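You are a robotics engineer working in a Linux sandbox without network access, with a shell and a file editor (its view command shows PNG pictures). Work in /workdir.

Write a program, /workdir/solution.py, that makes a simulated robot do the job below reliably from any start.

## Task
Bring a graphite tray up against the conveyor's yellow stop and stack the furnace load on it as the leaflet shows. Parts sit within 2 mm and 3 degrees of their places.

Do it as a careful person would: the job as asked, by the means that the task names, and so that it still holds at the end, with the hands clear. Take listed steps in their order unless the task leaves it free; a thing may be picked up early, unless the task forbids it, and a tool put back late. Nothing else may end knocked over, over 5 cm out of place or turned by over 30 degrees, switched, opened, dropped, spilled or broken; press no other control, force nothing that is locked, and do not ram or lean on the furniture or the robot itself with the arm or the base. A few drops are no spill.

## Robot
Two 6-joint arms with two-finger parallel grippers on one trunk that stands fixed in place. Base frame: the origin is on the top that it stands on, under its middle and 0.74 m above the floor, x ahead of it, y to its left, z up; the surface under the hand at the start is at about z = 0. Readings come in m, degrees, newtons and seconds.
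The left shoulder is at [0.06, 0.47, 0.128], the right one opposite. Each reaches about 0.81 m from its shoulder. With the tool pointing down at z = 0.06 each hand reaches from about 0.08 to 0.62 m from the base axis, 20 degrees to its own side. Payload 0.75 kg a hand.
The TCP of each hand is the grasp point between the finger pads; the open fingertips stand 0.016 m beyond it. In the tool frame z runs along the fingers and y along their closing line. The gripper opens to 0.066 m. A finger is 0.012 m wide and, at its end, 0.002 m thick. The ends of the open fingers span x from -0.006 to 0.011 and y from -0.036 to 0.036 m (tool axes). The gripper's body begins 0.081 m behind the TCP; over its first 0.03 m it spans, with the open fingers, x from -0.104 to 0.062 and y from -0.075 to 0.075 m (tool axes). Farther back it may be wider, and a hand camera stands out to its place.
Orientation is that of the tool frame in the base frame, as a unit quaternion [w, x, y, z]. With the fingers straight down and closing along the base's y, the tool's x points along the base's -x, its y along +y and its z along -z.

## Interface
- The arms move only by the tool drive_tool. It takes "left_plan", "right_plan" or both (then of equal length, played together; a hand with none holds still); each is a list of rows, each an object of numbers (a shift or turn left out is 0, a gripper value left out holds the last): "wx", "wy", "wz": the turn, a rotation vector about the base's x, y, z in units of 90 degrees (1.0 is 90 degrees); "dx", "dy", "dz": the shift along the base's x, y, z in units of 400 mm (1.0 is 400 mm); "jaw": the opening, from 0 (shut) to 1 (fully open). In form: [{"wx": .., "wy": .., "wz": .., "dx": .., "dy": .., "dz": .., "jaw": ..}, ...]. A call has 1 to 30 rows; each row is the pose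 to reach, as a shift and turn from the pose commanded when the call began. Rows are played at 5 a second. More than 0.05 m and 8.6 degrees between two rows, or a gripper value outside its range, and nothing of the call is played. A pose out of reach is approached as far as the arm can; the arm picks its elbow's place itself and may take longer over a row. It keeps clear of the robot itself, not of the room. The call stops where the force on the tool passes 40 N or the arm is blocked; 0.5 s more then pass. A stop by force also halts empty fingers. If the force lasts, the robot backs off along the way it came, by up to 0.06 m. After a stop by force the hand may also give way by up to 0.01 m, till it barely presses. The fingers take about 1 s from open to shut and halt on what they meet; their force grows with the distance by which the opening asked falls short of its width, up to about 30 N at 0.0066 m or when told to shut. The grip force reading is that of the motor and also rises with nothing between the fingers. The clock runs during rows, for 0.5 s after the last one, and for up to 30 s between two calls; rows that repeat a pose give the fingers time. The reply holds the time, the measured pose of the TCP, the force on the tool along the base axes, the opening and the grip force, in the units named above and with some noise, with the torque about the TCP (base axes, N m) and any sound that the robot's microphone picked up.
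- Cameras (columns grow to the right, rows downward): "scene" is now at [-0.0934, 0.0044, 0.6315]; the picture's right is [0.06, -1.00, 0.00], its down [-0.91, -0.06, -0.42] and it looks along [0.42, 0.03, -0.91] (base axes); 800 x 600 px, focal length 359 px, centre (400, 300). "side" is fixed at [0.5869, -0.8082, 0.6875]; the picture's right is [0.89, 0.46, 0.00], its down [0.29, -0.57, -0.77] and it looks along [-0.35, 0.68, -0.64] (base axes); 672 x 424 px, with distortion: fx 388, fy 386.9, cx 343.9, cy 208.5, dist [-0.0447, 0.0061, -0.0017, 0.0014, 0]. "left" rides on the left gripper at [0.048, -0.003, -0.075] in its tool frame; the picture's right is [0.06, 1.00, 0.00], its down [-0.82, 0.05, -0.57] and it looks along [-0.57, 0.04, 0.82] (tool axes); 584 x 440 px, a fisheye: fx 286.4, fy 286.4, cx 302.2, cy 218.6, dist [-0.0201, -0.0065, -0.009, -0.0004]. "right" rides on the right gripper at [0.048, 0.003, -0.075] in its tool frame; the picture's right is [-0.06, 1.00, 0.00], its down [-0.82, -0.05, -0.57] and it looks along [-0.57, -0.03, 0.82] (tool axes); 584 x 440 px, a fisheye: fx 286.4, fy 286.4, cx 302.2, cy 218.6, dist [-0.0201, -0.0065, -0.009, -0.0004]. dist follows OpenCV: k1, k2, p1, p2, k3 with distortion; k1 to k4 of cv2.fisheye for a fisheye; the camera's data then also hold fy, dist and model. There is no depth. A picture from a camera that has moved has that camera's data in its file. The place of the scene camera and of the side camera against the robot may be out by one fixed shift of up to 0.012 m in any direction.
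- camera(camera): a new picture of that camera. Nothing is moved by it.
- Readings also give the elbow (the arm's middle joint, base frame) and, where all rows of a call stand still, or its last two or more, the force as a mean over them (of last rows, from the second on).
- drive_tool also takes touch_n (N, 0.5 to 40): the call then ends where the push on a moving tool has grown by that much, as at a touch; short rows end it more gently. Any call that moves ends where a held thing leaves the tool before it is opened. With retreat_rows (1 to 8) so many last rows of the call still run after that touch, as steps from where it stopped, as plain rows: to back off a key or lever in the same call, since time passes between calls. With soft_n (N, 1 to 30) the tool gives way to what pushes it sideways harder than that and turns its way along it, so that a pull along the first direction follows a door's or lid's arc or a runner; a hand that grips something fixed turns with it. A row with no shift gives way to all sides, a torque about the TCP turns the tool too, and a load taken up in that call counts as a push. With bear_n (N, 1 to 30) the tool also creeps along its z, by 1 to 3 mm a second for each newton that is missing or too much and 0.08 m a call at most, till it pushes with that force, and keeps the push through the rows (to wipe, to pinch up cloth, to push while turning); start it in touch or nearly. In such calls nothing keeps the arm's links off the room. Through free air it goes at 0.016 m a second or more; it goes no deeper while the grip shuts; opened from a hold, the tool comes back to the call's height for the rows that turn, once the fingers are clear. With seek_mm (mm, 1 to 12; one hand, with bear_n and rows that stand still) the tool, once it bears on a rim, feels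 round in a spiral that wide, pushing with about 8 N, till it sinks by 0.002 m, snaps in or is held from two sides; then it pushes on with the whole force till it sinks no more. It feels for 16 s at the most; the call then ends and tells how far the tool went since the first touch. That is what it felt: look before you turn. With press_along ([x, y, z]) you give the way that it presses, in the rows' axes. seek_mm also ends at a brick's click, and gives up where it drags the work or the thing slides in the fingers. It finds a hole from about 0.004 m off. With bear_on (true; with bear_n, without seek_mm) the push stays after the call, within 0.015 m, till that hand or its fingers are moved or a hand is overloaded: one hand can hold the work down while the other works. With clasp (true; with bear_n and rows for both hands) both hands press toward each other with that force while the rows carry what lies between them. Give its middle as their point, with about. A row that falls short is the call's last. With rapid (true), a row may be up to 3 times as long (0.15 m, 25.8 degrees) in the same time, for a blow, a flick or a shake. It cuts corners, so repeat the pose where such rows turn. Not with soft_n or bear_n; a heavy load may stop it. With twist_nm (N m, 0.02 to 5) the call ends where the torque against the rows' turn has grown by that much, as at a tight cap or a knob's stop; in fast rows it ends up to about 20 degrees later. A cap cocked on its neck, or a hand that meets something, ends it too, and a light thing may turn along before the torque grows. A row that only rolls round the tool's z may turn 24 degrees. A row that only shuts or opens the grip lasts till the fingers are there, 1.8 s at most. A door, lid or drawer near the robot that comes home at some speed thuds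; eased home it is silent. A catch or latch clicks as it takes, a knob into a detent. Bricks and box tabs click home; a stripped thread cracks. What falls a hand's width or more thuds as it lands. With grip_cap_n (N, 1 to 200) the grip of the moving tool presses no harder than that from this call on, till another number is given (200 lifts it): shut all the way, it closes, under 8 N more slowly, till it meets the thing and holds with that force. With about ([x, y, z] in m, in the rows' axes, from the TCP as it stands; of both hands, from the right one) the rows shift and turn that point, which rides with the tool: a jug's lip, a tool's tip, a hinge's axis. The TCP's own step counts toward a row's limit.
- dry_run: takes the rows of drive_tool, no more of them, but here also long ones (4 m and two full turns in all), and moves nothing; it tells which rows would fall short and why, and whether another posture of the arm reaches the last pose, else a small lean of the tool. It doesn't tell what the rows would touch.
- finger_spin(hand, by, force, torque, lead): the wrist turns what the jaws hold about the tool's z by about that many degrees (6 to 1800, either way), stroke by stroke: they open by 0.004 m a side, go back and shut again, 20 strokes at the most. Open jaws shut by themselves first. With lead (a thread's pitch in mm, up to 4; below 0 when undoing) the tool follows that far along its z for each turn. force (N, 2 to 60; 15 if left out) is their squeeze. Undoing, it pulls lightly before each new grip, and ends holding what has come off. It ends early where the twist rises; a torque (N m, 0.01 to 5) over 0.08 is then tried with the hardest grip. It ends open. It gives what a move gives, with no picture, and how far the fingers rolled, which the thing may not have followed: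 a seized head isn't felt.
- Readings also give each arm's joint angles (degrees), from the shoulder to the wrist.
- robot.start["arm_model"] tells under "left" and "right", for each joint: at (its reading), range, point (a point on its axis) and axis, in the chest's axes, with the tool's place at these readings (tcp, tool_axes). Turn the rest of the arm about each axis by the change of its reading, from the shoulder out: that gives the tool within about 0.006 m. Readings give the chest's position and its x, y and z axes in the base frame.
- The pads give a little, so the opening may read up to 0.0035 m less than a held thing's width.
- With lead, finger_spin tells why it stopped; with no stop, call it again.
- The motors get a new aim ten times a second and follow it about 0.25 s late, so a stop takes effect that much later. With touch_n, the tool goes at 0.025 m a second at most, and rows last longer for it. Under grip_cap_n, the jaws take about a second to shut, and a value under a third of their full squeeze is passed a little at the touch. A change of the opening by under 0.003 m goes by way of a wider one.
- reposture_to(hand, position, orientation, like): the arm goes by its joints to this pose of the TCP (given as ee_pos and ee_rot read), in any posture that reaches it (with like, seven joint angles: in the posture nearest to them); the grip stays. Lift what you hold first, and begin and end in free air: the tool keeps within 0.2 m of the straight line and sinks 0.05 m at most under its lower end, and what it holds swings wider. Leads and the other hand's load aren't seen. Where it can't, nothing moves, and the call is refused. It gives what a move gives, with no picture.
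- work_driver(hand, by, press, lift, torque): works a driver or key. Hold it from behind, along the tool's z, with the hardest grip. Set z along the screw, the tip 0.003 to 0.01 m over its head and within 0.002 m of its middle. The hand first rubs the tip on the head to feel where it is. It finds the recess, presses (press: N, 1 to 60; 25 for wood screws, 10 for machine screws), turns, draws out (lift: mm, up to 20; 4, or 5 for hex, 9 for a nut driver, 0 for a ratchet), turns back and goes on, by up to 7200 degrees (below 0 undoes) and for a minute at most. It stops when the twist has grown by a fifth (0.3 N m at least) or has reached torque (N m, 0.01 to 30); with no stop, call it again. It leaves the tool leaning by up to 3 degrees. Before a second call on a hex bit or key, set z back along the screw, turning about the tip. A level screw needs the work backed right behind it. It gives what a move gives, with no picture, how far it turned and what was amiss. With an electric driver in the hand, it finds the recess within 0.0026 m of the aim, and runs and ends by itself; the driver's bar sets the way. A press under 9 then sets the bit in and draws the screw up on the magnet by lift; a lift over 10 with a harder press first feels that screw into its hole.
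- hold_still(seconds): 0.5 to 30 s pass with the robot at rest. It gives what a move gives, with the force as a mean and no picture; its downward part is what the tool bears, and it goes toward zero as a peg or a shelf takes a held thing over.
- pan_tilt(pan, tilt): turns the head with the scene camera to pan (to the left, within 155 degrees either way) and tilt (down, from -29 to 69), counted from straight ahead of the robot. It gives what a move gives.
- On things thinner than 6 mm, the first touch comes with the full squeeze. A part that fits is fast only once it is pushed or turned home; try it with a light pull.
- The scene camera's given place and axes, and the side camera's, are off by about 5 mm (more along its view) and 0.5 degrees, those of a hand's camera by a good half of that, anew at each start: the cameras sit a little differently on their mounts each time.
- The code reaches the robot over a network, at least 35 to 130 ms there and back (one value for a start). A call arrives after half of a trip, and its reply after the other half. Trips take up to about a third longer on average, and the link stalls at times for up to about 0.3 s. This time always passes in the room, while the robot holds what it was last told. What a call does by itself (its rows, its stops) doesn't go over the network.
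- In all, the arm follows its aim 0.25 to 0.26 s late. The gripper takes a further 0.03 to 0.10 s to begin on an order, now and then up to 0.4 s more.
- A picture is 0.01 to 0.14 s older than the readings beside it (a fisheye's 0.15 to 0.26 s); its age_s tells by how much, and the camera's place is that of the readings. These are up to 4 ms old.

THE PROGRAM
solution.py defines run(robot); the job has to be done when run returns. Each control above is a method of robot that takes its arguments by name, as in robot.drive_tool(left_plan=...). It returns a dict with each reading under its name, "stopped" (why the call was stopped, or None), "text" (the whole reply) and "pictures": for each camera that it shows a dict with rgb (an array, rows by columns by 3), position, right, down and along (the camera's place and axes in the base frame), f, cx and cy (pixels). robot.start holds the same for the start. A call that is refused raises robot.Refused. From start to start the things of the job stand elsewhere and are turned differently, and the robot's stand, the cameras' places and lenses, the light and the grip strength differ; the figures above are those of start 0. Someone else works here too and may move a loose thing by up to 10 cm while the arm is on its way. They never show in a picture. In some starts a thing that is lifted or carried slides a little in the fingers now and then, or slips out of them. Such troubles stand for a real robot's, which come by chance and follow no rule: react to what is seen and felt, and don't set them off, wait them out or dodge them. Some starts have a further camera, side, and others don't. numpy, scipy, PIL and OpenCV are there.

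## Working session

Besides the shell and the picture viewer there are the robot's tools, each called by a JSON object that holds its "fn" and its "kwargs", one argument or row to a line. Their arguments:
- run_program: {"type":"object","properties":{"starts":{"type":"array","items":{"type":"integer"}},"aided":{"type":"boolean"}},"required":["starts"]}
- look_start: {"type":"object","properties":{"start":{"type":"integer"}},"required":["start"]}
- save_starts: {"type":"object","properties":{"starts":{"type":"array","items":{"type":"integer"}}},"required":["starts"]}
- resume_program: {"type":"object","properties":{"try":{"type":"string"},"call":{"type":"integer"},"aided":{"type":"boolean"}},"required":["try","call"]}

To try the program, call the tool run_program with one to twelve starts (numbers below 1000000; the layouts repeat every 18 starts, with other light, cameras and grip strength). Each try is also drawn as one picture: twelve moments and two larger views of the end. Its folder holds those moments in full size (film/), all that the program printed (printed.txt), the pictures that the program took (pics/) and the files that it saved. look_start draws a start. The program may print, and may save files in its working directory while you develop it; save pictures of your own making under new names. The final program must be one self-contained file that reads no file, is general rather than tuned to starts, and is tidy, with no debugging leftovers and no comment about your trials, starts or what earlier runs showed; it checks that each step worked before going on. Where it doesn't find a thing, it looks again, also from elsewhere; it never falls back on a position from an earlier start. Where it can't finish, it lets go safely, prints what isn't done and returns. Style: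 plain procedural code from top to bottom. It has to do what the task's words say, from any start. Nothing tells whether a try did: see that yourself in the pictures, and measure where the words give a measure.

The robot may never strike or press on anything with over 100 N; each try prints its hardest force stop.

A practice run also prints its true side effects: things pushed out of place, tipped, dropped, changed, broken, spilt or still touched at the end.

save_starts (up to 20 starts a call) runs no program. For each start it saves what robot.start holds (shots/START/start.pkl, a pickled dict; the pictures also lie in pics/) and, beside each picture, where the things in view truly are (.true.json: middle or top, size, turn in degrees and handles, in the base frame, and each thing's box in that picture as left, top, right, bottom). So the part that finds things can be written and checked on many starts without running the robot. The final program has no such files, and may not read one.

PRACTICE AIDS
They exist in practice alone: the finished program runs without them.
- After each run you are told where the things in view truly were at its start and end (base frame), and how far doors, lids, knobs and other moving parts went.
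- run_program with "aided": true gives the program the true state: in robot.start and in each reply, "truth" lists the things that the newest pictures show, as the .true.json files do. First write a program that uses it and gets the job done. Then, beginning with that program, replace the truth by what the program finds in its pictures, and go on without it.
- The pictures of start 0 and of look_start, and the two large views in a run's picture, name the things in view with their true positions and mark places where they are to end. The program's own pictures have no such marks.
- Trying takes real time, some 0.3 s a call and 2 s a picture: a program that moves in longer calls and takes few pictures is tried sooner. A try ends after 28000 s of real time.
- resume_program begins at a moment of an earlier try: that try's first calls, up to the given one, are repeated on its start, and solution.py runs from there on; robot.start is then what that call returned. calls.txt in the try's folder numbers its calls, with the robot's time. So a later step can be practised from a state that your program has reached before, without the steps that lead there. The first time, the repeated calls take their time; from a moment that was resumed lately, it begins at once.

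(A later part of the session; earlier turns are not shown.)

```bash
cd /workdir; cat src/c_see.py
```

```text
# ---------------------------------------------------------------- pictures

def project(pic, points):
    """The pixels of points in the camera's frame."""
    lens, (x, y, z) = pic.lens, np.moveaxis(points, -1, 0)
    if pic.fisheye:
        off = np.hypot(x, y) + 1e-12
        angle = np.minimum(np.arctan2(off, z), 1.3)
        scale = angle * np.polyval(np.r_[lens["dist"][::-1], 1], angle ** 2) / off
    else:
        scale = 1 / np.maximum(z, 1e-6)
    return np.stack([lens["f"] * x * scale + lens["cx"], lens.get("fy", lens["f"]) * y * scale + lens["cy"]], -1)


def rays(pic, pixels):
    """The directions of pixels in the camera's frame."""
    lens = pic.lens
    flat = (np.asarray(pixels, float) - (lens["cx"], lens["cy"])) / (lens["f"], lens.get("fy", lens["f"]))
    off = norm(flat, axis=-1, keepdims=True) + 1e-12
    angle = off if pic.fisheye else np.arctan(off)
    for _ in range(5 * pic.fisheye):
        angle = off / np.polyval(np.r_[lens["dist"][::-1], 1], np.minimum(angle, 1.3) ** 2)
    return np.concatenate([flat / off * np.sin(angle), np.cos(angle)], -1)


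def look_up(image, pixels, outside):
    column, row = np.moveaxis(np.round(pixels).astype(int), -1, 0)
    inside = (column >= 0) & (column < image.shape[1]) & (row >= 0) & (row < image.shape[0])
    return np.where(inside, image[row * inside, column * inside], outside)


def pixels_of(pic, points):
    return project(pic, carry(inv(pic.pose), points))


def covered(pic, pose, solids, grow):
    """The pixels in which these solids show, from a camera at this pose."""
    rows, columns = pic.rgb.shape[:2]
    hit = cast(pose[:3, 3], pic.rays @ pose[:3, :3].T, solids, grow)[1] >= 0
    return cv2.resize(hit.reshape(rows // 4, columns // 4).astype(np.uint8), (columns, rows), interpolation=cv2.INTER_NEAREST) > 0


def develop(data, arm=None):
    """A picture with its camera's pose, a softened copy, and a colour class for each pixel."""
    pic = Record(rgb=np.asarray(data["rgb"]), lens=data, fisheye=data.get("model") == "fisheye", arm=arm, pose=camera_pose(data))
    rows, columns = pic.rgb.shape[:2]
    pic.rays = rays(pic, grid(np.arange(rows // 4), np.arange(columns // 4))[:, ::-1] * 4 + 1.5)
    pic.soft = cv2.GaussianBlur(pic.rgb.astype(np.float32), (0, 0), 0.6)
    red, green, blue = np.moveaxis(cv2.GaussianBlur(pic.soft, (0, 0), 0.8), -1, 0)
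    total = red + green + blue + 30
    greenness = (green - np.maximum(red, blue)) / total
    pic.classes = np.select([greenness > 0.04, (np.minimum(red, green) - blue) / total > 0.12,
                             ((blue - red) / total > 0.11) & (greenness < 0.02)], [GREEN, YELLOW, BLUE], GREY).astype(np.uint8)
    pic.inside = np.zeros((rows, columns), bool)
    pic.inside[5:-5, 5:-5] = True
    if arm:
        pic.joints, pic.opening = arm.joints, arm.opening
        pic.pose = tool_at(arm) @ arm.mount
        pic.inside &= np.hypot(*np.meshgrid(np.arange(columns) - data["cx"], np.arange(rows) - data["cy"])) < 279
        pic.classes[covered(pic, arm.mount, finger_solids(arm.opening), 3.5 * MM)] = UNSEEN
    pic.classes[~pic.inside] = UNSEEN
    return pic


def search(score, spread, rounds=8):
    """The best-scoring vector, sought by repeated sampling from a shrinking cloud."""
    best = np.zeros(len(spread))
    for _ in range(rounds):
        trials = RANDOM.multivariate_normal(best, spread, 200)
        elite = trials[np.argsort(-score(trials))[:20]]
        best, spread = elite.mean(0), 0.7 * np.cov(elite.T) + 0.3 * spread
    return best


def edge_peaks(pic, pixels, normals, dark, reach):
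    """The four strongest edges (or dark lines) across each pixel: their offsets and strengths."""
    offsets = np.arange(-reach - 2, reach + 2.1, 0.5)
    profile = 0
    for along in (-1.2, 0, 1.2):
        spots = ((pixels + along * normals[:, ::-1] * (1, -1))[:, None] + offsets[:, None] * normals[:, None]).astype(np.float32)
        profile = profile + cv2.remap(pic.soft, spots[..., 0], spots[..., 1], cv2.INTER_CUBIC, borderMode=cv2.BORDER_REPLICATE) / 3
    light = profile.mean(2)
    jump = np.sqrt(((profile[:, 5:-3] - profile[:, 3:-5]) ** 2).mean(2))
    dent = 0.7 * np.minimum(light[:, 8:], light[:, :-8]) + 0.3 * np.maximum(light[:, 8:], light[:, :-8]) - light[:, 4:-4]
    response = np.where(dark[:, None], dent, jump)
    before, here, after = response[:, :-2], response[:, 1:-1], response[:, 2:]
    where = offsets[5:-5] + 0.25 * (before - after) / np.minimum(before - 2 * here + after, -1e-6)
    height = np.where((here > before) & (here >= after) & (here > 0), here, 0)
    best = np.argsort(-height, 1)[:, :4]
    height = np.take_along_axis(height, best, 1)
    return np.take_along_axis(where, best, 1), height ** 2 / (height ** 2 + 9) * np.sqrt(height / (height[:, :1] + 1e-6))


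def track(pic, bodies, poses_at, state, spread, scales):
    """Fits edge models to the picture. `poses_at(state)` puts each body in the camera's frame, the
    state is held to zero by `spread`, and edges are matched ever more narrowly by `scales` (pixels).
    Gives the state, the picture's information on it, and each body's matched and shown edge length."""
    def pixels_at(state, points):
        return project(pic, np.vstack([carry(pose, p) for pose, p in zip(poses_at(state), points)]))

    def across(state):
        return ((pixels_at(state, points) - pixels) * normals).sum(1)

    edges, points = np.vstack(bodies), [middles(body) for body in bodies]
    if not len(edges):
        return state, np.zeros_like(spread), np.zeros(len(bodies)), np.zeros(len(bodies))
    pixels = pixels_at(state, points)
    run = pixels_at(state, [body[:, 3:6] for body in bodies]) - pixels_at(state, [body[:, :3] for body in bodies])
    length = norm(run, axis=1) + 1e-9
    normals = run[:, ::-1] * (1, -1) / length[:, None]
    shown = edges[:, 7] * np.minimum(1, length / 3) * look_up(pic.inside, pixels, False)
    offsets, strengths = edge_peaks(pic, pixels, normals, edges[:, 6] > 0, max(3, round(2.2 * scales[0])))
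    slope = np.stack([across(state + nudge) / 1e-6 for nudge in 1e-6 * np.eye(len(state))], 1)
    prior = inv(spread)
    for scale in np.repeat(scales, 3):
        misses = offsets - across(state)[:, None]
        votes = strengths * np.exp(-0.5 * (misses / scale) ** 2)
        total = votes.sum(1)
        weight = shown * total / (total + 0.15) / max(0.6 * scale, 0.6) ** 2
        information = slope.T @ (slope * weight[:, None])
        pull = slope.T @ (weight * (votes * misses).sum(1) / (total + 1e-9))
        state = state + np.linalg.solve(information + prior, pull - prior @ state)
    matched = shown * (strengths * np.exp(-0.5 * (offsets - across(state)[:, None]) ** 2)).max(1)
    owner = np.repeat(np.arange(len(bodies)), [len(body) for body in bodies])
    return state, information, np.bincount(owner, matched, len(bodies)), np.bincount(owner, shown, len(bodies))


def in_sight(pic, camera, pose, edges, solids, farthest=0.42):
    """Those edges of a body that the camera can see past the fingers and the solids."""
    points = carry(pose, middles(edges))
    local = carry(inv(camera), points)
    keep = (edges[:, 7] > 0) & (norm(local, axis=1) < farthest) & (look_up(pic.classes, project(pic, local), UNSEEN) != UNSEEN)
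    keep[keep] = ~hidden(camera[:3, 3], points[keep], solids, -0.3 * MM)
    return edges[keep]


# ---------------------------------------------------------------- calibration against the conveyor
# One covariance, w.doubt, covers both arms (joint offsets, camera mount and base: 18 numbers each),
# both trays (6 each) and the conveyor's place on the table (3).

def arm_doubt():
    return np.r_[DEG * np.array([1.5, 0.5, 0.5, 4, 2.5, 4]), MM * np.array([2.5, 2.5, 4]), [0.4 * DEG] * 3,
                 MM * np.array([4, 4, 3]), DEG * np.array([0.3, 0.3, 0.3])]


def renew_doubt(w, first, sigmas):
    rows = slice(first, first + len(sigmas))
    w.doubt[rows, :] = w.doubt[:, rows] = 0
    w.doubt[rows, rows] = np.diag(np.square(sigmas))


def doubt_tray(w, tray, shift, turn, lift=0.05 * MM, lean=0.02 * DEG):
    renew_doubt(w, 36 + 6 * tray.index, [shift, shift, lift, lean, lean, turn])


def camera_link(w, arm, joints):
    """How the camera, its mount and the two trays move against the conveyor with each calibrated number."""
    link, first = np.zeros((24, 51)), 18 * arm.index
    frames = [arm.base @ f for f in chain(arm, joints + arm.offsets)]
    camera = frames[-1] @ arm.mount
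    axes = [(f[:3, axis], f[:3, 3]) for f, axis in zip(frames, JOINT_AXES)] + [(axis, arm.shoulder) for axis in np.eye(3)]
    axes.append((-w.conveyor[:3, 2], w.conveyor[:3, 3]))
    for column, (axis, point) in zip([first + i for i in (0, 1, 2, 3, 4, 5, 15, 16, 17)] + [50], axes):
        link[:6, column] = np.r_[np.cross(axis, camera[:3, 3] - point) @ camera[:3, :3], axis @ camera[:3, :3]]
    link[:3, first + 12:first + 15] = camera[:3, :3].T
    link[:6, first + 6:first + 12] = link[6:12, first + 6:first + 12] = np.eye(6)
    link[12:, 36:48] = np.eye(12)
    link[:3, 48:50] = -camera[:3, :3].T @ w.conveyor[:3, :2]
    return link


def correct(w, change):
    for arm, part in zip(w.arms, change[:36].reshape(2, 18)):
        arm.offsets = arm.offsets + part[:6]
        arm.mount = arm.mount @ twist(part[6:12])
        arm.base = frame(arm.shoulder) @ twist(part[12:]) @ frame(-arm.shoulder) @ arm.base
    shift = w.conveyor @ planar(change[48:]) @ inv(w.conveyor)
    w.conveyor = shift @ w.conveyor
    for tray in w.trays:
        tray.pose = shift @ tray.pose @ twist(change[36 + 6 * tray.index:][:6])
    for part in w.parts:
        if part.place:
            part.pose = part.place.tray.pose @ part.place.seat


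def align_colours(w, pic, camera, spread):
    """A rough correction of the camera's pose that lays the conveyor's colours over the picture's."""
    across, along = np.linspace(-0.08, 0.08, 14), np.arange(-0.1, BELT_END, 0.012)
    marks = [(grid(across, (-0.021, -0.012, -0.003), [STOP_TOP]), (-2, 3, -2, -2, 0)),
             (grid(across, (STOP_BACK, 0), (0.052, 0.061)), (-2, 3, -2, -2, 0)),
             (grid(across, (-0.035, -0.05, -0.075, -0.11), [0]), (0, -3, -2, 1, 0)),
             (grid(across, (0.008, 0.02, 0.04, 0.07), [BELT_TOP]), (0.5, -3, 1, -2, 0)),
             (grid((-0.103, -0.092, 0.092, 0.103), along[6:], [RAIL_TOP]), (1, -2, -1, -1, 0.4)),
             (grid((-0.085, -0.05, 0.05, 0.085), along[9:], [BELT_TOP]), (0.6, -2, 1, -1, 0.4)),
             (grid((-0.15, -0.125, -0.11, 0.11, 0.125, 0.15), along, [0]), (-0.5, -2, -1, 1, 0.4))]
    points = carry(w.conveyor, np.vstack([points for points, _ in marks]))
    agreement = np.vstack([np.tile(scores, (len(points), 1)) for points, scores in marks])
    keep = (norm(points - camera[:3, 3], axis=1) < 0.45) & ~hidden(camera[:3, 3], points, placed(w.conveyor, conveyor_solids()), -MM)
    points, agreement, firmness = points[keep], agreement[keep], inv(spread)
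    return search(lambda trials: agreement[np.arange(len(points)), look_up(
        pic.classes, project(pic, carry(inv(camera @ twist(trials)), points)), UNSEEN)].sum(1)
        - 3 * ((trials @ firmness) * trials).sum(1), spread, 10)


def fit_scene(w, pic):
    """Fits the conveyor, the trays and the fingers to a hand's picture and refines the calibration.
    Leaves in pic.trays the pose of each tray that was found, as the calibrated arm would reach it."""
    arm, other = pic.arm, w.arms[1 - pic.arm.index]
    camera, link = tool_at(arm, pic.joints) @ arm.mount, camera_link(w, arm, pic.joints)
    noise = np.repeat([0.35 * MM, 0.1 * DEG, 0.2 * MM, 0.1 * DEG] + [0.1 * MM, 0.04 * DEG] * 2, 3)
    play = link[:, 18 * arm.index:][:, :6] * JOINT_PLAY
    spread = link @ w.doubt @ link.T + play @ play.T + np.diag(noise ** 2)
    solids = obstacles(w) + placed(tool_at(other), finger_solids(other.opening))
    solids += [solid for holder in w.arms if holder.holds for solid in thing_solids(holder.holds)]
    fingers = finger_edges(pic.opening)[:0 if arm.holds else None]
    lost = np.trace(spread[3:6, 3:6]) > (1.3 * DEG) ** 2
    pic.pose, pic.trays, pic.fitted = camera, {}, False

    def poses_at(state):
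        back = inv(camera @ twist(state[:6]))
        return ([back @ w.conveyor, inv(arm.mount @ twist(state[6:12]))]
                + [back @ tray.pose @ twist(state[12 + 6 * tray.index:][:6]) for tray in trays])

    for _ in range(6 if lost else 1):
        trays, state = list(w.trays), np.zeros(24)
        if lost:
            state = spread[:, :6] @ np.linalg.solve(spread[:6, :6], align_colours(w, pic, camera, 1.5 * spread[:6, :6]))
        for scales in ([6, 4, 2.5], [3, 2, 1.3], [1.3, 0.9])[int(np.diag(spread)[np.arange(24) % 6 < 3].max() < (1.5 * MM) ** 2):]:
            here = camera @ twist(state[:6])
            poses = [here @ pose for pose in poses_at(state)]
            eyes = [carry(inv(pose), here[:3, 3]) for pose in poses]
            bodies = [in_sight(pic, here, poses[0], conveyor_edges(eyes[0]), solids), fingers]
            bodies += [in_sight(pic, here, pose, tray_edges(eye, pose[2, 3] > RAIL_TOP + 8 * MM), solids, 0.33)
                       for pose, eye in zip(poses[2:], eyes[2:])]
            state, information, matched, shown = track(pic, bodies, poses_at, state, spread, scales)
            if scales[0] == 3:
                trays = [tray for tray, m, s in zip(trays, matched[2:], shown[2:]) if s > 20 and m > 0.35 * s]
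        pic.matched, pic.shown = matched, shown
        pic.fitted = shown.sum() - shown[1] > 60 and matched[0] >= (0.8 if lost else 0.7) * shown[0] - 5
        pic.fitted &= matched.sum() - matched[1] > 0.55 * (shown.sum() - shown[1])
        if pic.fitted:
            break
    else:
        return
    gain = w.doubt @ link.T
    conveyor, _, *seen = poses_at(state)
    correct(w, gain @ np.linalg.solve(spread, state))
    w.doubt -= gain @ np.linalg.solve(np.eye(24) + information @ spread, information) @ gain.T
    w.doubt = (w.doubt + w.doubt.T) / 2
    pic.pose = tool_at(arm, pic.joints) @ arm.mount
    pic.conveyor = pic.pose @ conveyor
    pic.trays = {tray.index: pic.pose @ pose for tray, pose, m, s in zip(trays, seen, matched[2:], shown[2:]) if s > 60 and m > 0.5 * s}


def photo(w, arm):
    pic = develop(w.robot.camera(camera=arm.name)["pictures"][arm.name], arm)
    carriers = [other for other in w.arms if other.holds and other.holds.kind == "tray"]
    for other in carriers:
        doubt_tray(w, other.holds, 3 * MM, DEG, 2 * MM, 1.5 * DEG)
    fit_scene(w, pic)
    for other in carriers:
        if other.holds.index in pic.trays:
            other.grip = inv(tool_at(other)) @ pic.trays[other.holds.index]
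    for other in w.arms:
        take_reading(other, other.reading)
    return pic


def view_of(w, arm, point, span, turn=0.0, tilt=-15 * DEG):
    """Joint angles from which the hand's camera sees the point, as near as can be to this distance,
    this turn away from the arm's own heading and this tilt; and the cost of that view."""
< truncated lines 272-275 >
...e(-arm.mount[:3, 3] - options[:, 2:] * sight / norm(sight))
    joints = joints_for(arm, poses)
    costs = 0.3 * strain(arm, joints) + np.abs(options - (turn, tilt, span)) @ (1 / (45 * DEG), 1 / (15 * DEG), 1 / 0.04)
    solids, points = obstacles(w) + [loose_parts_layer()], hand_points(FULL_OPENING)
    around, screens = hoop(14 * MM, 0, 6) + point, room_solids(w)
    around = around[distance(around, screens) > 0]
    best, found = np.inf, None
    for i in np.argsort(costs):
        if costs[i] >= best:
            break
        cost = costs[i] + 1.5 * hidden((poses[i] @ arm.mount)[:3, 3], around, screens).sum()
        if cost < best and clearance(poses[i], points, solids) > 22 * MM:
            best, found = cost, joints[i]
    return best, found


def look_at(w, arms, point, span, turn=0.0, tilt=-15 * DEG):
    """A picture of the point by whichever of these arms has the better view, or None."""
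    views = [view_of(w, arm, point, span, turn, tilt) + (arm,) for arm in arms]
    _, joints, arm = min(views, key=lambda view: view[0] + 1.5 * view[2].parked)
    if joints is None:
        return None
    go(w, arm, joints, None if arm.holds else FULL_OPENING)
    return photo(w, arm)


def sight_conveyor(pic):
    """The conveyor's rough pose: a yellow bar of the stop's size with green belt on one side."""
    cell = 4 * MM
    spots = grid(np.arange(-0.1, 0.8, cell), np.arange(-0.7, 0.7, cell), [STOP_TOP - 0.01])
    classes = look_up(pic.classes, pixels_of(pic, spots), UNSEEN)
    count, blobs = cv2.connectedComponents((classes == YELLOW).reshape(round(0.9 / cell), -1).astype(np.uint8))
    across = np.linspace(-0.08, 0.08, 9)
    marks = [(YELLOW, grid(across, (-0.02, -0.012, -0.004), [STOP_TOP])), (YELLOW, grid(across, (STOP_BACK, 0), [0.058])),
             (GREEN, grid(across, (0.02, 0.03, 0.04), [BELT_TOP])),
             (GREY, grid((-0.097, 0.097), np.arange(0, 0.5, 0.02), [RAIL_TOP])),
             (BLUE, grid((-0.15, 0.15), np.arange(-0.05, 0.45, 0.02), [0]))]

    def agreement(poses):
        return sum((look_up(pic.classes, pixels_of(pic, carry(poses, points)), UNSEEN) == colour).mean(-1) for colour, points in marks)

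    best, found = 3.0, None
    for blob in range(1, count):
        cells = spots[blobs.ravel() == blob, :2]
        if 100 < len(cells) < 2500:
            along = np.linalg.eigh(np.cov(cells.T))[1][:, 1]
            for side in (0, np.pi):
                guess = frame(np.r_[cells.mean(0), 0], (0, 0, np.arctan2(along[1], along[0]) + side)) @ frame((0, 0.02, 0))
                pose = guess @ planar(search(lambda trials: agreement(guess @ planar(trials)), np.diag([0.012, 0.02, 4 * DEG]) ** 2))
                if agreement(pose) > best:
                    best, found = agreement(pose), pose
    return found


def find_conveyor(w):
    """Looks with the scene camera, and failing that with each hand from several places."""
    for arm, spot in [(None, None)] * 2 + list(product(w.arms, [(0.3, -0.1, 0), (0.3, 0.1, 0), (0.3, -0.3, 0), (0.3, 0.3, 0)])):
        if arm:
            joints = view_of(w, arm, spot, 0.38, tilt=0.0)[1]
            if joints is None:
                continue
            go(w, arm, joints)
        name = arm.name if arm else "scene"
        pose = sight_conveyor(develop(w.robot.camera(camera=name)["pictures"][name], arm))
        if pose is not None:
            w.conveyor, w.card = pose, pose @ frame((RAIL_OUT + 0.02, 0.19, 0))
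            renew_doubt(w, 48, [15 * MM, 15 * MM, 2 * DEG])
            return
    raise Setback("the conveyor was not found")


def tray_on_belt(w, pics, others):
    """The rough pose of a tray besides these others, as a stretch of the belt that shows no green."""
    stations = np.arange(0, BELT_END, 2 * MM)
    green, seen = np.zeros(len(stations)), np.zeros(len(stations))
    for pic in pics:
        spots = carry(w.conveyor, grid(np.linspace(-0.06, 0.06, 13), stations, [BELT_TOP + 3 * MM]))
        classes = look_up(pic.classes, pixels_of(pic, spots), UNSEEN)
        weight = (classes != UNSEEN) * ((pic.pose[2, 3] - BELT_TOP) / norm(spots - pic.pose[:3, 3], axis=1)) ** 6
        green += (weight * (classes == GREEN)).reshape(13, -1).sum(0)
        seen += weight.reshape(13, -1).sum(0)
    green, known = green / (seen + 1e-9), seen > 0.3
    centres = stations[(stations > TRAY_Y - 4 * MM) & (stations < BELT_END - TRAY_Y)]
    off = np.abs(stations - centres[:, None])
    on, beside = (off < TRAY_Y) & known, (off > TRAY_Y) & (off < TRAY_Y + 14 * MM) & known
    scores = ((beside * green).sum(1) - (on * green).sum(1)) / 14 - (on.sum(1) < 90)
    for tray in others:
        scores[np.abs(centres - carry(inv(w.conveyor), tray.pose[:3, 3])[1]) < 2 * TRAY_Y - 6 * MM] = -1
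    return w.conveyor @ frame((0, centres[np.argmax(scores)], BELT_TOP + TRAY_THICK)) if scores.max() > 0.1 else None


def find_trays(w, pics):
    for index in range(len(w.trays), 2):
        pose = tray_on_belt(w, pics, w.trays)
        if pose is not None:
            w.trays.append(Record(kind="tray", index=index, pose=pose, held=False))
            doubt_tray(w, w.trays[-1], 4 * MM, DEG)


def refind_tray(w, tray):
    """Looks along the belt for a tray that is not where it was."""
    along, others = carry(inv(w.conveyor), tray.pose[:3, 3])[1], [other for other in w.trays if other is not tray]
    tray.pose = raised(tray.pose, -1)
    pics = [look_at(w, w.arms[:1], carry(w.conveyor, (0, along + shift, BELT_TOP)), 0.28, 40 * DEG) for shift in (-0.1, 0.06)]
    pose = tray_on_belt(w, list(filter(None, pics)), others)
    if pose is None:
        raise Setback("a tray was not found")
    tray.pose = pose
    doubt_tray(w, tray, 4 * MM, DEG)
    fit_scene(w, pics[-1])


def find_card(w, pics):
    """Locates the leaflet as a rectangle that is brighter in red than what is around it."""
    slant = np.hypot(1, CARD_LEAN)
    outline = rectangle(0, CARD_TOP * slant, -CARD_HALF, CARD_HALF, 0, (14, 20))
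    outward = np.cross(outline[:, 3:6] - outline[:, :3], (0, 0, 1))
    outward /= norm(outward, axis=1, keepdims=True)
    plane = spin(1, -np.arctan2(1, CARD_LEAN))
    strips = [np.vstack([carry(plane, middles(outline) + side * width * outward) for width in (0.005, 0.015, 0.035)]) for side in (-1, 1)]
    reds = [np.where((pic.classes == UNSEEN) | covered(pic, pic.pose, placed(w.conveyor, conveyor_solids()), 2 * MM),
                     np.nan, np.log(pic.soft[..., 0] + 10)) for pic in pics]
    guess = w.conveyor @ frame((RAIL_OUT + 0.08, 0.19, 0))

    def contrast(trials):
        total = 0
        for pic, red in zip(pics, reds):
            inner, outer = (look_up(red, pixels_of(pic, carry(guess @ planar(trials), strip)), np.nan) for strip in strips)
            total = total + np.nansum(np.clip(inner - outer, -0.5, 0.8), -1)
        return total

    found = search(contrast, np.diag([0.04, 0.06, 8 * DEG]) ** 2, 10)
    if contrast(found) > 30:
        w.card = guess @ planar(found)
    return contrast(found) > 30


def calibrate(w, arm, views):
    """Looks at the conveyor from several sides, then fits all those pictures afresh with what they taught."""
    before, conveyor, doubt, trays = dict(vars(arm)), w.conveyor, w.doubt.copy(), list(w.trays)
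    for _ in range(3):
        pics = [look_at(w, [arm], carry(w.conveyor, (0, along, BELT_TOP + 0.02)), span, turn * DEG, tilt * DEG)
                for along, span, turn, tilt in views]
        pics = sorted(filter(None, pics), key=lambda pic: pic.fitted)
        for _ in range(2):
            find_trays(w, [pic for pic in pics if pic.fitted])
            renew_doubt(w, 18 * arm.index, arm_doubt())
            for pic in pics:
                fit_scene(w, pic)
        if sum(pic.fitted for pic in pics) >= len(views) - 1:
            return pics
        arm.offsets, arm.base, arm.mount = before["offsets"], before["base"], before["mount"]
        w.conveyor, w.doubt, w.trays = conveyor, doubt.copy(), list(trays)
        views = [(along + 0.02, span + 0.03, -turn, tilt - 7) for along, span, turn, tilt in views]
    raise Setback(f"the {arm.name} arm could not be calibrated")


# ---------------------------------------------------------------- finding the parts

def fit_part(w, pic, kind, pose, sigmas, but=None):
    """Fits a part from a first guess, within these errors of x, y, z and lean. Gives its pose, the
    share of its edges that are in sight, and how well those match."""
    spread, state = np.diag(np.square(sigmas + sigmas[-1:])), np.zeros(5)
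    solids = [solid for solid in obstacles(w, but) if distance([pose[:3, 3]], [solid])[0] < 0.12]
    back, span = inv(pic.pose), norm(pose[:3, 3] - pic.pose[:3, 3])
    wide = np.clip(max(sigmas[:2]) / span * pic.lens["f"], 1.3, 5)

    def poses_at(state):
        return [back @ pose @ twist(np.r_[state, 0])]

    for scales in ([wide, (wide + 1.3) / 2, 1.3], [1.3, 0.9]):
        here = pic.pose @ poses_at(state)[0]
        edges = part_edges(kind, carry(inv(here), pic.pose[:3, 3]))
        body = in_sight(pic, pic.pose, here, edges, solids)
        state, _, matched, shown = track(pic, [body], poses_at, state, spread, scales)
    return Record(kind=kind, pose=pic.pose @ poses_at(state)[0], sight=len(body) / len(edges), span=span,
                  match=matched[0] / (shown[0] + 1e-9), evidence=matched[0] - 0.5 * shown[0])


def on_table(pic, pixels, height):
    directions = rays(pic, pixels) @ pic.pose[:3, :3].T
    return pic.pose[:3, 3] + directions * ((height - pic.pose[2, 3]) / np.minimum(directions[..., 2], -0.05))[..., None]


def match_outline(pic, evidence, kind, pose):
    """Slides a part's outline over the evidence (+1 not table, -1 table); gives the best pose and its score."""
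    centre = carry(pose, (0, 0, SHAPES[kind].steps[-1, 2] / 2))
    per_mm = pic.lens["f"] * MM / norm(centre - pic.pose[:3, 3])
    half, reach = int(30 * per_mm), int(20 * per_mm)
    corner = np.round(pixels_of(pic, centre)).astype(int) - half
    outline = np.zeros((2 * half + 1, 2 * half + 1), np.uint8)
    for radius, bottom, top in SHAPES[kind].steps:
        corners = pixels_of(pic, carry(pose, np.vstack([hoop(radius, z, 24) for z in (bottom, top)]))) - corner
        cv2.fillConvexPoly(outline, cv2.convexHull(np.round(corners * 8).astype(np.int32)), 1, shift=3)
    halo = cv2.dilate(outline, cv2.getStructuringElement(cv2.MORPH_ELLIPSE, (2 * int(5 * per_mm) + 1,) * 2)) - outline
    template = (outline / outline.sum() - halo / halo.sum()).astype(np.float32) / 2
    size = 2 * (half + reach) + 1
    window = cv2.warpAffine(evidence, np.c_[np.eye(2), reach - corner], (size, size))
    _, score, _, at = cv2.minMaxLoc(cv2.matchTemplate(window, template, cv2.TM_CCORR))
    moved = on_table(pic, pixels_of(pic, centre) + at - reach, centre[2])
    return frame(moved - centre) @ pose, score


def identify(w, pic, evidence, spot):
    """The kind of part that best explains a patch at this spot of the table, or None."""
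    fits = []
    for kind in SHAPES:
        pose, outline = match_outline(pic, evidence, kind, frame((spot[0], spot[1], 0)))
        if outline > 0.25:
            fits.append(fit_part(w, pic, kind, pose, [2 * MM, 2 * MM, MM, 0.2 * DEG]))
            fits[-1].outline = outline
    fits = [fit for fit in fits if fit.sight > 0.5 and fit.match > 0.5]
    return max(fits, key=lambda fit: fit.match + fit.outline, default=None)


def open_view(w, pic, points):
    """Which points of the table the picture shows well enough to find a part there."""
    reach = points - pic.pose[:3, 3]
    good = (norm(reach, axis=1) < 0.4) & (-reach[:, 2] > 0.6 * norm(reach, axis=1))
    for corner in hoop(15 * MM, 0, 4):
        good &= look_up(pic.classes, pixels_of(pic, points + corner), UNSEEN) != UNSEEN
    good[good] = ~hidden(pic.pose[:3, 3], points[good], room_solids(w))
    if pic.arm.holds:
        good[good] = ~hidden(pic.pose[:3, 3], points[good], thing_solids(pic.arm.holds), 8 * MM)
    return good


def note_parts(w, pic):
    """Brings the list of loose parts up to date with what the picture shows of the table."""
    loose = [part for part in w.parts if not part.held and not part.place and part.pose[2, 3] < 0.01]
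    centres = np.array([carry(part.pose, (0, 0, 0.01)) for part in loose]).reshape(-1, 3)
    doubted = [part for part, shown, centre in zip(loose, open_view(w, pic, centres), centres)
               if shown and norm(centre - pic.pose[:3, 3]) < max(0.25, part.span)]
    w.parts = [part for part in w.parts if not any(part is other for other in doubted)]
    things = [solid for part in w.parts for solid in thing_solids(part) if norm(part.pose[:3, 3] - pic.pose[:3, 3]) < 0.45]
    evidence = np.where(pic.classes == BLUE, -1, 1).astype(np.float32)
    evidence[(pic.classes == UNSEEN) | covered(pic, pic.pose, room_solids(w) + things, 1.5 * MM)] = 0
    cell = 3 * MM
    steps = np.arange(-110, 111) * cell
    spots = grid(pic.pose[0, 3] + steps, pic.pose[1, 3] + steps, [0.01])
    plan = look_up(evidence, pixels_of(pic, spots), 0).reshape(len(steps), -1).astype(np.float32)
    blob = cv2.GaussianBlur(plan, (0, 0), 3) - cv2.GaussianBlur(plan, (0, 0), 9)
    peaks = np.flatnonzero((blob > 0.35) & (blob == cv2.dilate(blob, np.ones((9, 9)))) & (cv2.GaussianBlur(plan, (0, 0), 3) > -0.2))
    peaks = peaks[open_view(w, pic, spots[peaks])]
    for spot in [part.pose[:3, 3] for part in doubted] + list(spots[peaks[np.argsort(-blob.ravel()[peaks])]]):
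        if any(norm(part.pose[:2, 3] - spot[:2]) < 20 * MM for part in w.parts if not part.held and part.pose[2, 3] < 0.01):
            continue
        fit = identify(w, pic, evidence, spot)
        if fit is None or any(norm(part.pose[:3, 3] - fit.pose[:3, 3]) < 19 * MM for part in w.parts):
            continue
        same = [part for part in doubted if norm(part.pose[:2, 3] - fit.pose[:2, 3]) < 10 * MM]
        part = same[0] if same else Record(span=np.inf, held=False, place=None, moves=0, failures=0)
        if fit.span < 1.3 * part.span or norm(part.pose[:2, 3] - fit.pose[:2, 3]) > 4 * MM:
            part.kind, part.pose, part.span = fit.kind, fit.pose, fit.span
        w.parts.append(part)


def seek_parts(w, centre, enough, span=0.28):
    """Looks over the table, outward from a centre, until enough is found or all has been seen."""
    cells = grid(np.arange(-0.02, 0.68, 0.02), np.arange(-0.58, 0.59, 0.02), [0.01])
    reach = np.min([norm(cells[:, :2] - arm.shoulder[:2], axis=1) for arm in w.arms], 0)
    cells = cells[(reach < 0.69) & (distance(cells, room_solids(w)) > 10 * MM)]
    while len(cells) and not enough():
        worth = np.exp(-norm(cells[:, :2] - centre[:2], axis=1) / 0.2)
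        target = np.argmax((norm(cells[:, None] - cells, axis=2) < 0.1) @ worth)
        pic = look_at(w, w.arms, cells[target], span)
        done = norm(cells - cells[target], axis=1) < 0.03
        if pic:
            note_parts(w, pic)
            done |= open_view(w, pic, cells)
        cells = cells[~done]
    return enough()
```

```bash
cd /workdir; cat src/d_job.py
```

```text
# ---------------------------------------------------------------- choosing grips

def cheapest(arm, poses, costs, points, solids, limit=np.inf):
    """Which of these tool poses costs least, with its strain and any tight squeeze on the way in."""
    ways = poses[:, None] @ frame(np.outer((0, 0.2, 0.55, 1), (0, 0, -HOVER)))
    costs = costs + strain(arm, joints_for(arm, ways[:, [0, -1]])).max(1)
    solids = [solid for solid in solids if distance(poses[::50, :3, 3], [solid]).min() < 0.2]
    order, found = np.argsort(costs), None
    for batch in np.split(order, np.arange(8, len(order), 48)):
        if costs[batch[0]] >= limit:
            break
        room = clearance(ways[batch], points, solids).min(1)
        total = np.where(room > 0.8 * MM, costs[batch] + (np.maximum(0, 6 * MM - room) / (2 * MM)) ** 2, np.inf)
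        if total.min() < limit:
            limit, found = total.min(), batch[np.argmin(total)]
    return (np.inf, None) if found is None else (limit, poses[found])


def gripping(kind, heading, tilt, roll=0.0, shift=0.0):
    """The tool's pose in a grip on a part that stands at the origin."""
    return raised(pointing(heading, tilt, roll), SHAPES[kind].tips) @ frame(np.multiply.outer(shift, (1, 0, 0)) - (TIP_X, 0, TIP_Z))


def plan_grip(w, arm, part, tilt_costs, limit=np.inf):
    """The best grip on a part, given what each tilt costs afterwards: its cost, pose and opening."""
    heading, tilt, roll, shift = grid(np.arange(24) * 15 * DEG, np.arange(len(TILTS)), (-10 * DEG, 0, 10 * DEG), (-2 * MM, 0, 2 * MM)).T
    tilt = tilt.astype(int)
    poses = frame(part.pose[:3, 3], turn_of(w.conveyor)) @ gripping(part.kind, heading, TILTS[tilt], roll, shift)
    costs = tilt_costs[tilt] + np.abs(TILTS[tilt]) / (20 * DEG) + np.abs(roll) / (5 * DEG) + np.abs(shift) / (2 * MM)
    solids, best = obstacles(w) + [box(-1, 1, -1, 1, -1, -2 * MM)], (np.inf, None, None)
    for play in (16 * MM, 11 * MM, 7 * MM):
        opening = SHAPES[part.kind].width + play
        cost, pose = cheapest(arm, poses, costs, hand_points(opening), solids, min(limit, best[0]))
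        if pose is not None:
            best = cost, pose, opening
    return best


def plan_release(w, arm, kind, grip, target):
    """The best tool pose in which to set a part down on the target with this grip, and its cost."""
    poses = target @ spin(2, np.arange(48) * 7.5 * DEG) @ inv(grip)
    solids = [solid for solid in obstacles(w) if distance([carry(target, (0, 0, -2 * MM))], [solid])[0] > 0]
    return cheapest(arm, poses, 0, hand_points(SHAPES[kind].width + 14 * MM), solids + [box(-1, 1, -1, 1, -1, -2 * MM)])


def release_costs(w, arm, kind, target):
    return np.array([plan_release(w, arm, kind, inv(gripping(kind, 0.0, tilt)), target)[0] for tilt in TILTS])


def best_grip(w, parts, tilt_costs, weights):
    """The cheapest of all grips on these parts by either arm: its cost, the arm and the part."""
    best = (np.inf, None, None)
    choices = [(weight + 0.5 * arm.parked, arm, part) for arm in w.arms for part, weight in zip(parts, weights)]
    for weight, arm, part in sorted(choices, key=lambda c: c[0] + 5 * norm(c[2].pose[:3, 3] - c[1].shoulder)):
        if norm(part.pose[:3, 3] - arm.shoulder) < 0.75:
            cost = weight + plan_grip(w, arm, part, tilt_costs[arm.index], best[0] - weight)[0]
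            if cost < best[0]:
                best = cost, arm, part
    return best


def free_spot(w, arm, taker):
    """A clear spot of the table where the arm can set its part down and the taker can fetch it."""
    spots = grid(np.arange(0.07, 0.5, 0.01), np.arange(-0.45, 0.3, 0.01), [0])
    room = distance(spots + (0, 0, 0.01), obstacles(w))
    reach = np.array([norm(spots[:, :2] - other.shoulder[:2], axis=1) for other in (arm, taker)])
    costs = np.maximum(0, 0.06 - room) / 0.01 + np.maximum(0, np.abs(reach - 0.38) - 0.1).sum(0) / 0.03
    costs += norm(spots[:, :2] - arm.holds.pose[:2, 3], axis=1)
    options = [(cost + plan_release(w, arm, arm.holds.kind, arm.grip, frame(spot))[0], tuple(spot))
               for cost, spot in zip(np.sort(costs)[:60:4], spots[np.argsort(costs)[:60:4]])]
    cost, spot = min(options)
    if np.isinf(cost):
        raise Setback("there is no free spot on the table")
    return frame(spot)


# ---------------------------------------------------------------- picking up and setting down

def backed_off(pose, by=HOVER):
    return pose @ frame((0, 0, -by))


def descend(w, arm, pose):
    """Comes in to this pose along the tool's axis."""
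    start = backed_off(pose, 0.7 * HOVER)
    settle(w, arm, joints_for(arm, start), MM, 2, pose[:3, 2])
    drive(w, arm, straight(arm, start, backed_off(pose, 2 * MM), 5 * MM))
    miss = tool_at(arm)[:3, 3] - pose[:3, 3]
    if norm(miss[:2]) > 4 * MM or miss[2] > 9 * MM:
        raise Setback(f"the {arm.name} hand did not get to its grip")
    if miss[2] > 1.5 * MM:
        dip(w, arm, miss[2] - 0.5 * MM)


def close_on(w, arm, thing, width):
    """Shuts the jaws, which bring the thing between them into line, and checks what they hold."""
    set_jaws(w, arm, 0)
    if not width - 5 * MM < arm.opening < width + 2 * MM:
        set_jaws(w, arm, max(arm.opening, width) + 10 * MM)
        raise Setback(f"the {arm.name} hand missed the {thing.kind}")
    grip = inv(tool_at(arm)) @ thing.pose
    pivot = frame((TIP_X, 0, TIP_Z))
    grip = pivot @ spin(0, -np.arcsin(grip[1, 2])) @ inv(pivot) @ grip
    grip[1, 3] = 0
    arm.holds, arm.grip, arm.grasp, thing.held = thing, grip, grip, True


def let_go(w, arm, opening):
    thing, arm.holds, arm.grip = arm.holds, None, None
    thing.held = False
    set_jaws(w, arm, opening)


def withdraw(w, arm):
    """Draws the hand straight back, edging away from anything that it or its load would graze."""
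    here, points, solids = tool_at(arm), moving_points(arm, arm.opening), obstacles(w)
    sides = frame(np.vstack([(0, 0, 0), hoop(4 * MM, 2 * MM, 8)])[:9 if arm.holds else 1]) @ here
    room = clearance(sides[:, None] @ frame(np.outer((0.2, 0.5, 0.75, 1), (0, 0, -HOVER))), points, solids).min(1)
    side = sides[np.argmax(np.minimum(room, 4 * MM))]
    drive(w, arm, np.vstack([straight(arm, here, side), straight(arm, side, backed_off(side))]))


def measure_grip(w, arm, pic):
    """Finds from a picture how the held part sits in the fingers. A picture is least sure of
    distance, so the height at which the part was gripped counts as much, unless it has slid."""
    part, tool = arm.holds, tool_at(arm)
    sigmas = [2.5 * MM, 2.5 * MM, 2.5 * MM, 4 * DEG]
    fit = fit_part(w, pic, part.kind, part.pose, sigmas)
    if fit.match < 0.62:
        pads = tool @ frame((TIP_X, 0, TIP_Z - 4 * MM))
        slides = [pads @ frame((x * MM, 0, z * MM), (0, turn * DEG, 0)) @ inv(pads)
                  for x, z, turn in product((-5, 0, 5), (0, 5), (-14, 0, 14))]
        fit = max([fit] + [fit_part(w, pic, part.kind, slide @ part.pose, sigmas) for slide in slides], key=lambda f: f.evidence)
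    if fit.match < 0.5:
        raise Setback(f"the {part.kind} cannot be made out in the fingers")
    middle = (0, 0, SHAPES[part.kind].tips + 4 * MM)
    sight = carry(fit.pose, middle) - pic.pose[:3, 3]
    rise = (carry(fit.pose, middle) - carry(tool @ arm.grasp, middle)) @ fit.pose[:3, 2]
    if abs(rise) > 2.2 * MM:
        arm.grasp, rise = inv(tool) @ fit.pose, 0
    part.pose = frame(-0.5 * rise * sight / (sight @ fit.pose[:3, 2])) @ fit.pose
    arm.grip = inv(tool) @ part.pose
    return fit


def pick(w, arm, part, tilt_costs):
    """Picks a part up after a close look, for it may have been moved."""
    kind = part.kind
    for looks in range(4):
        _, pose, opening = plan_grip(w, arm, part, tilt_costs)
        if pose is None:
            raise Setback(f"there is no grip on the {part.kind}")
        move = inv(tool_at(arm)) @ backed_off(pose)
        if looks and norm(move[:3, 3]) < 20 * MM and norm(turn_of(move)) < 8 * DEG:
            break
        go(w, arm, joints_for(arm, backed_off(pose)), FULL_OPENING if not looks else None)
        arm.bias += 0.6 * (joints_for(arm, backed_off(pose)) - arm.joints)
        note_parts(w, photo(w, arm))
        if part.kind != kind or not any(part is other for other in w.parts):
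            raise Setback(f"the {kind} is no longer where it was")
    set_jaws(w, arm, opening)
    descend(w, arm, pose)
    close_on(w, arm, part, SHAPES[part.kind].width)
    withdraw(w, arm)
    measure_grip(w, arm, photo(w, arm))


def lower_onto(w, arm, target, gap, tolerance):
    """Lines the held thing up this far above its target and lowers it. Gives how high it stays."""
    goal = joints_for(arm, raised(target, gap) @ inv(arm.grip))
    settle(w, arm, dipped(arm, goal, -5 * MM), tolerance, 8)
    dip(w, arm, arm.holds.pose[2, 3] - target[2, 3] + 4 * MM)
    return arm.holds.pose[2, 3] - target[2, 3]


def carry_over(w, arm, target):
    """Brings the held part above the target. Gives the turn about the upright that suits the hand."""
    pose = plan_release(w, arm, arm.holds.kind, arm.grip, target)[1]
    if pose is None:
        raise Setback(f"the {arm.holds.kind} cannot be set down as it is held")
    goal = joints_for(arm, raised(pose, 35 * MM))
    go(w, arm, goal)
    arm.bias += 0.6 * (goal - arm.joints)
    return inv(target) @ pose @ arm.grip


def put_aside(w, arm, taker):
    part, spot = arm.holds, free_spot(w, arm, taker)
    turn = carry_over(w, arm, spot)
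    measure_grip(w, arm, photo(w, arm))
    lower_onto(w, arm, spot @ turn, 0, 2 * MM)
    relax(w, arm)
    let_go(w, arm, SHAPES[part.kind].width + 14 * MM)
    part.pose, part.span, part.moves = frame(np.r_[part.pose[:2, 3], 0]), 0.3, part.moves + 1
    withdraw(w, arm)


def seat(w, arm, place):
    """Sets the held part into its pocket or seat."""
    part, tray = arm.holds, place.tray
    turn = carry_over(w, arm, tray.pose @ place.seat)
    for _ in range(5):
        doubt_tray(w, tray, 0.7 * MM, 0.2 * DEG)
        pic = photo(w, arm)
        measure_grip(w, arm, pic)
        target = pic.trays.get(tray.index, tray.pose) @ place.seat @ turn
        if lower_onto(w, arm, target, RECESS, 0.35 * MM) < 0.4 * RECESS:
            break
        shift_tool(w, arm, (0, 0, 20 * MM))
    relax(w, arm)
    let_go(w, arm, SHAPES[part.kind].width + 14 * MM)
    part.place, place.part = place, part
    withdraw(w, arm)
    check_seated(w, photo(w, arm), place)


def check_seated(w, pic, place):
    target = pic.trays.get(place.tray.index, place.tray.pose) @ place.seat
    fit = fit_part(w, pic, place.kind, target, [1.5 * MM, 1.5 * MM, 1.5 * MM, 4 * DEG], place.part)
    fit.error = inv(target) @ fit.pose
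    return fit


def fill(w, place):
    """Takes a part to the place, or to where the arm that reaches the place can fetch it."""
    parts = [part for part in w.parts if part.kind == place.kind and not part.place]
    costs = [release_costs(w, arm, place.kind, place.tray.pose @ place.seat) for arm in w.arms]
    taker = min(w.arms, key=lambda arm: costs[arm.index].min())
    anywhere = [0 * TILTS, 0 * TILTS]
    direct, arm, part = best_grip(w, parts, costs, [2 * part.failures for part in parts])
    relayed, giver, other = best_grip(w, parts, anywhere, [2 * part.failures + 3 * part.moves for part in parts])
    if direct < relayed + costs[taker.index].min() + 3:
        pick(w, arm, part, costs[arm.index])
        seat(w, arm, place)
    elif giver:
        pick(w, giver, other, 0 * TILTS)
        put_aside(w, giver, taker)
    else:
        raise Setback(f"no {place.kind} can be gripped")


def make_room(w):
    """Moves the parts that the finished stack would put out of reach."""
    stack = placed(w.conveyor, [box(-TRAY_X, TRAY_X, 0, 2 * TRAY_Y, 0, STACK_TOP)])
    anywhere, bare = [0 * TILTS, 0 * TILTS], Record(**{**vars(w), "parts": [], "reserved": stack})
    for part in list(w.parts):
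        if part.kind != "ring" and distance([part.pose[:3, 3]], stack)[0] < 0.11 and best_grip(bare, [part], anywhere, [0])[0] > 5:
            _, arm, _ = best_grip(w, [part], anywhere, [0])
            if arm:
                pick(w, arm, part, 0 * TILTS)
                put_aside(w, arm, w.arms[1])


# ---------------------------------------------------------------- the trays
# The left hand carries them. It sees little past its load, so the right hand's camera guides it.

def stand_watch(w):
    """Sets the right hand where it sees the stop and is out of the left hand's way."""
    right = w.arms[1]
    go(w, right, joints_for(right, w.conveyor @ frame((0, -0.065, 0.155)) @ pointing(-90 * DEG, -42 * DEG)), FULL_OPENING)
    photo(w, right)
    right.parked = True


def take_tray(w, arm, tray):
    """Grips a tray across the middle of its handle."""
    grip = raised(pointing(-90 * DEG, 0.0), 6 * MM) @ frame((-TIP_X, 0, -TIP_Z))
    for _ in range(3):
        go(w, arm, joints_for(arm, backed_off(tray.pose @ grip)), FULL_OPENING)
        doubt_tray(w, tray, 3 * MM, DEG)
        pic = photo(w, arm)
        if tray.index in pic.trays:
            break
        refind_tray(w, tray)
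    else:
        raise Setback("the tray cannot be made out")
    set_jaws(w, arm, 2 * HANDLE_X + 18 * MM)
    descend(w, arm, pic.trays[tray.index] @ grip)
    photo(w, arm)
    close_on(w, arm, tray, 2 * HANDLE_X)


def guide(w, arm, pose, stride=8 * MM):
    """Takes the held tray straight to this pose, learning how far its weight bends the arm."""
    goal = joints_for(arm, pose @ inv(arm.grip))
    drive(w, arm, np.vstack([straight(arm, tool_at(arm), tool_at(arm, goal), stride), goal]))
    arm.bias += 0.7 * (goal - arm.joints)


def sight_tray(w, tray, place):
    """Measures the tray from the watching hand. Gives where the place, set on the conveyor, lies."""
    pic = photo(w, w.arms[1])
    if tray.index not in pic.trays:
        raise Setback("the tray cannot be made out")
    return pic.conveyor @ place


def tray_error(target, tray):
    """How far the tray's worst corner is from its place: across the belt, along it, and in height."""
    corners = np.c_[SEATS, np.zeros(4)]
    return np.abs(carry(inv(target) @ tray.pose, corners) - corners).max(0)


def carry_tray(w, tray, place, height):
    """Brings a tray to this height above a place, which is given in the conveyor's frame."""
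    left = w.arms[0]
    stand_watch(w)
    take_tray(w, left, tray)
    start, above = tray.pose, raised(w.conveyor @ place, height)
    guide(w, left, raised(start, 18 * MM), 4 * MM)
    guide(w, left, raised(start, max(25 * MM, above[2, 3] - start[2, 3])), 4 * MM)
    guide(w, left, above)


def release_tray(w, tray):
    left, right = w.arms
    relax(w, left)
    let_go(w, left, 2 * HANDLE_X + 24 * MM)
    withdraw(w, left)
    doubt_tray(w, tray, 2 * MM, DEG, 2 * MM, DEG)
    photo(w, right)
    photo(w, left)
    right.parked = False


def bring_to_stop(w, tray):
    """Sets the tray down just short of the stop, in the middle of the belt, and pushes it home."""
    left, place, allowance = w.arms[0], frame((0, TRAY_Y, BELT_TOP + TRAY_THICK)), 0.0
    carry_tray(w, tray, place @ frame((0, 10 * MM, 0)), 22 * MM)
    for _ in range(4):
        lower_onto(w, left, sight_tray(w, tray, place) @ frame((allowance, 3 * MM, 0)), 0, 0.6 * MM)
        shift_tool(w, left, -9 * MM * w.conveyor[:3, 1], 2 * MM)
        target = sight_tray(w, tray, place)
        if tray_error(target, tray)[0] < 1.2 * MM:
            break
        allowance -= 0.6 * (inv(target) @ tray.pose)[0, 3]
        guide(w, left, target @ frame((0, 8 * MM, 15 * MM)), 4 * MM)
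    release_tray(w, tray)


def stack_tray(w, tray, lower):
    """Lowers the tray onto the posts, so that their pins come up through its corner holes."""
    left, place = w.arms[0], inv(w.conveyor) @ raised(lower.pose, STOREY)
    carry_tray(w, tray, place, 32 * MM)
    for _ in range(4):
        guide(w, left, raised(sight_tray(w, tray, place), 20 * MM), 4 * MM)
        lower_onto(w, left, sight_tray(w, tray, place), PIN, 0.6 * MM)
        if tray_error(sight_tray(w, tray, place), tray)[2] < 2.5 * MM:
            break
    release_tray(w, tray)


# ---------------------------------------------------------------- the job

def new_world(robot):
    start = robot.start
    w = Record(robot=robot, arms=[new_arm(start, "left", 0), new_arm(start, "right", 1)], trays=[], parts=[], reserved=[],
               conveyor=frame((0, 0, -1)), card=frame((0, 0, -1)), doubt=np.eye(51) * 1e-10)
    mast = hull(np.vstack([hoop(0.035, 0, 8) + end for end in ((0, 0, 0.1), (-0.12, 0, 0.6))]))
    w.fixtures = [box(LIMIT_AHEAD, 2, -2, 2, 0, 2), box(-2, 2, LIMIT_LEFT, 2, 0.06, 2), drum(0.055, 0, 0.06), drum(0.042, 0, 0.14), mast]
    for arm in w.arms:
        w.fixtures += placed(frame(arm.shoulder * (1, 1, 0)), [drum(0.105, 0, 0.02), drum(0.075, 0, 0.18)])
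        renew_doubt(w, 18 * arm.index, arm_doubt())
    return w


def get_bearings(w):
    left, right = w.arms
    for arm in w.arms:
        park(w, arm)
    find_conveyor(w)
    pics = calibrate(w, left, [(0.04, 0.28, 0, -7), (0.06, 0.21, 50, -7), (0.08, 0.21, -40, 7), (0.3, 0.24, 30, -22), (0.5, 0.24, -60, -15)])
    pics += calibrate(w, right, [(0.04, 0.28, 0, -7), (0.06, 0.21, -50, -7), (0.08, 0.21, 40, 7), (0.0, 0.19, 90, -15)])
    for arm in (right, left):
        pics.append(look_at(w, [arm], carry(w.card, (0.03, 0, 0.1)), 0.3, -heading_to(arm, w.card[:3, 3]), 22 * DEG))
        if find_card(w, [pic for pic in pics if pic and pic.fitted]):
            break


def places_on(tray, kind):
    return [Record(kind=kind, tray=tray, seat=frame(xy + (-RECESS,)), part=None) for xy in (SEATS if kind == "post" else POCKETS)]
```

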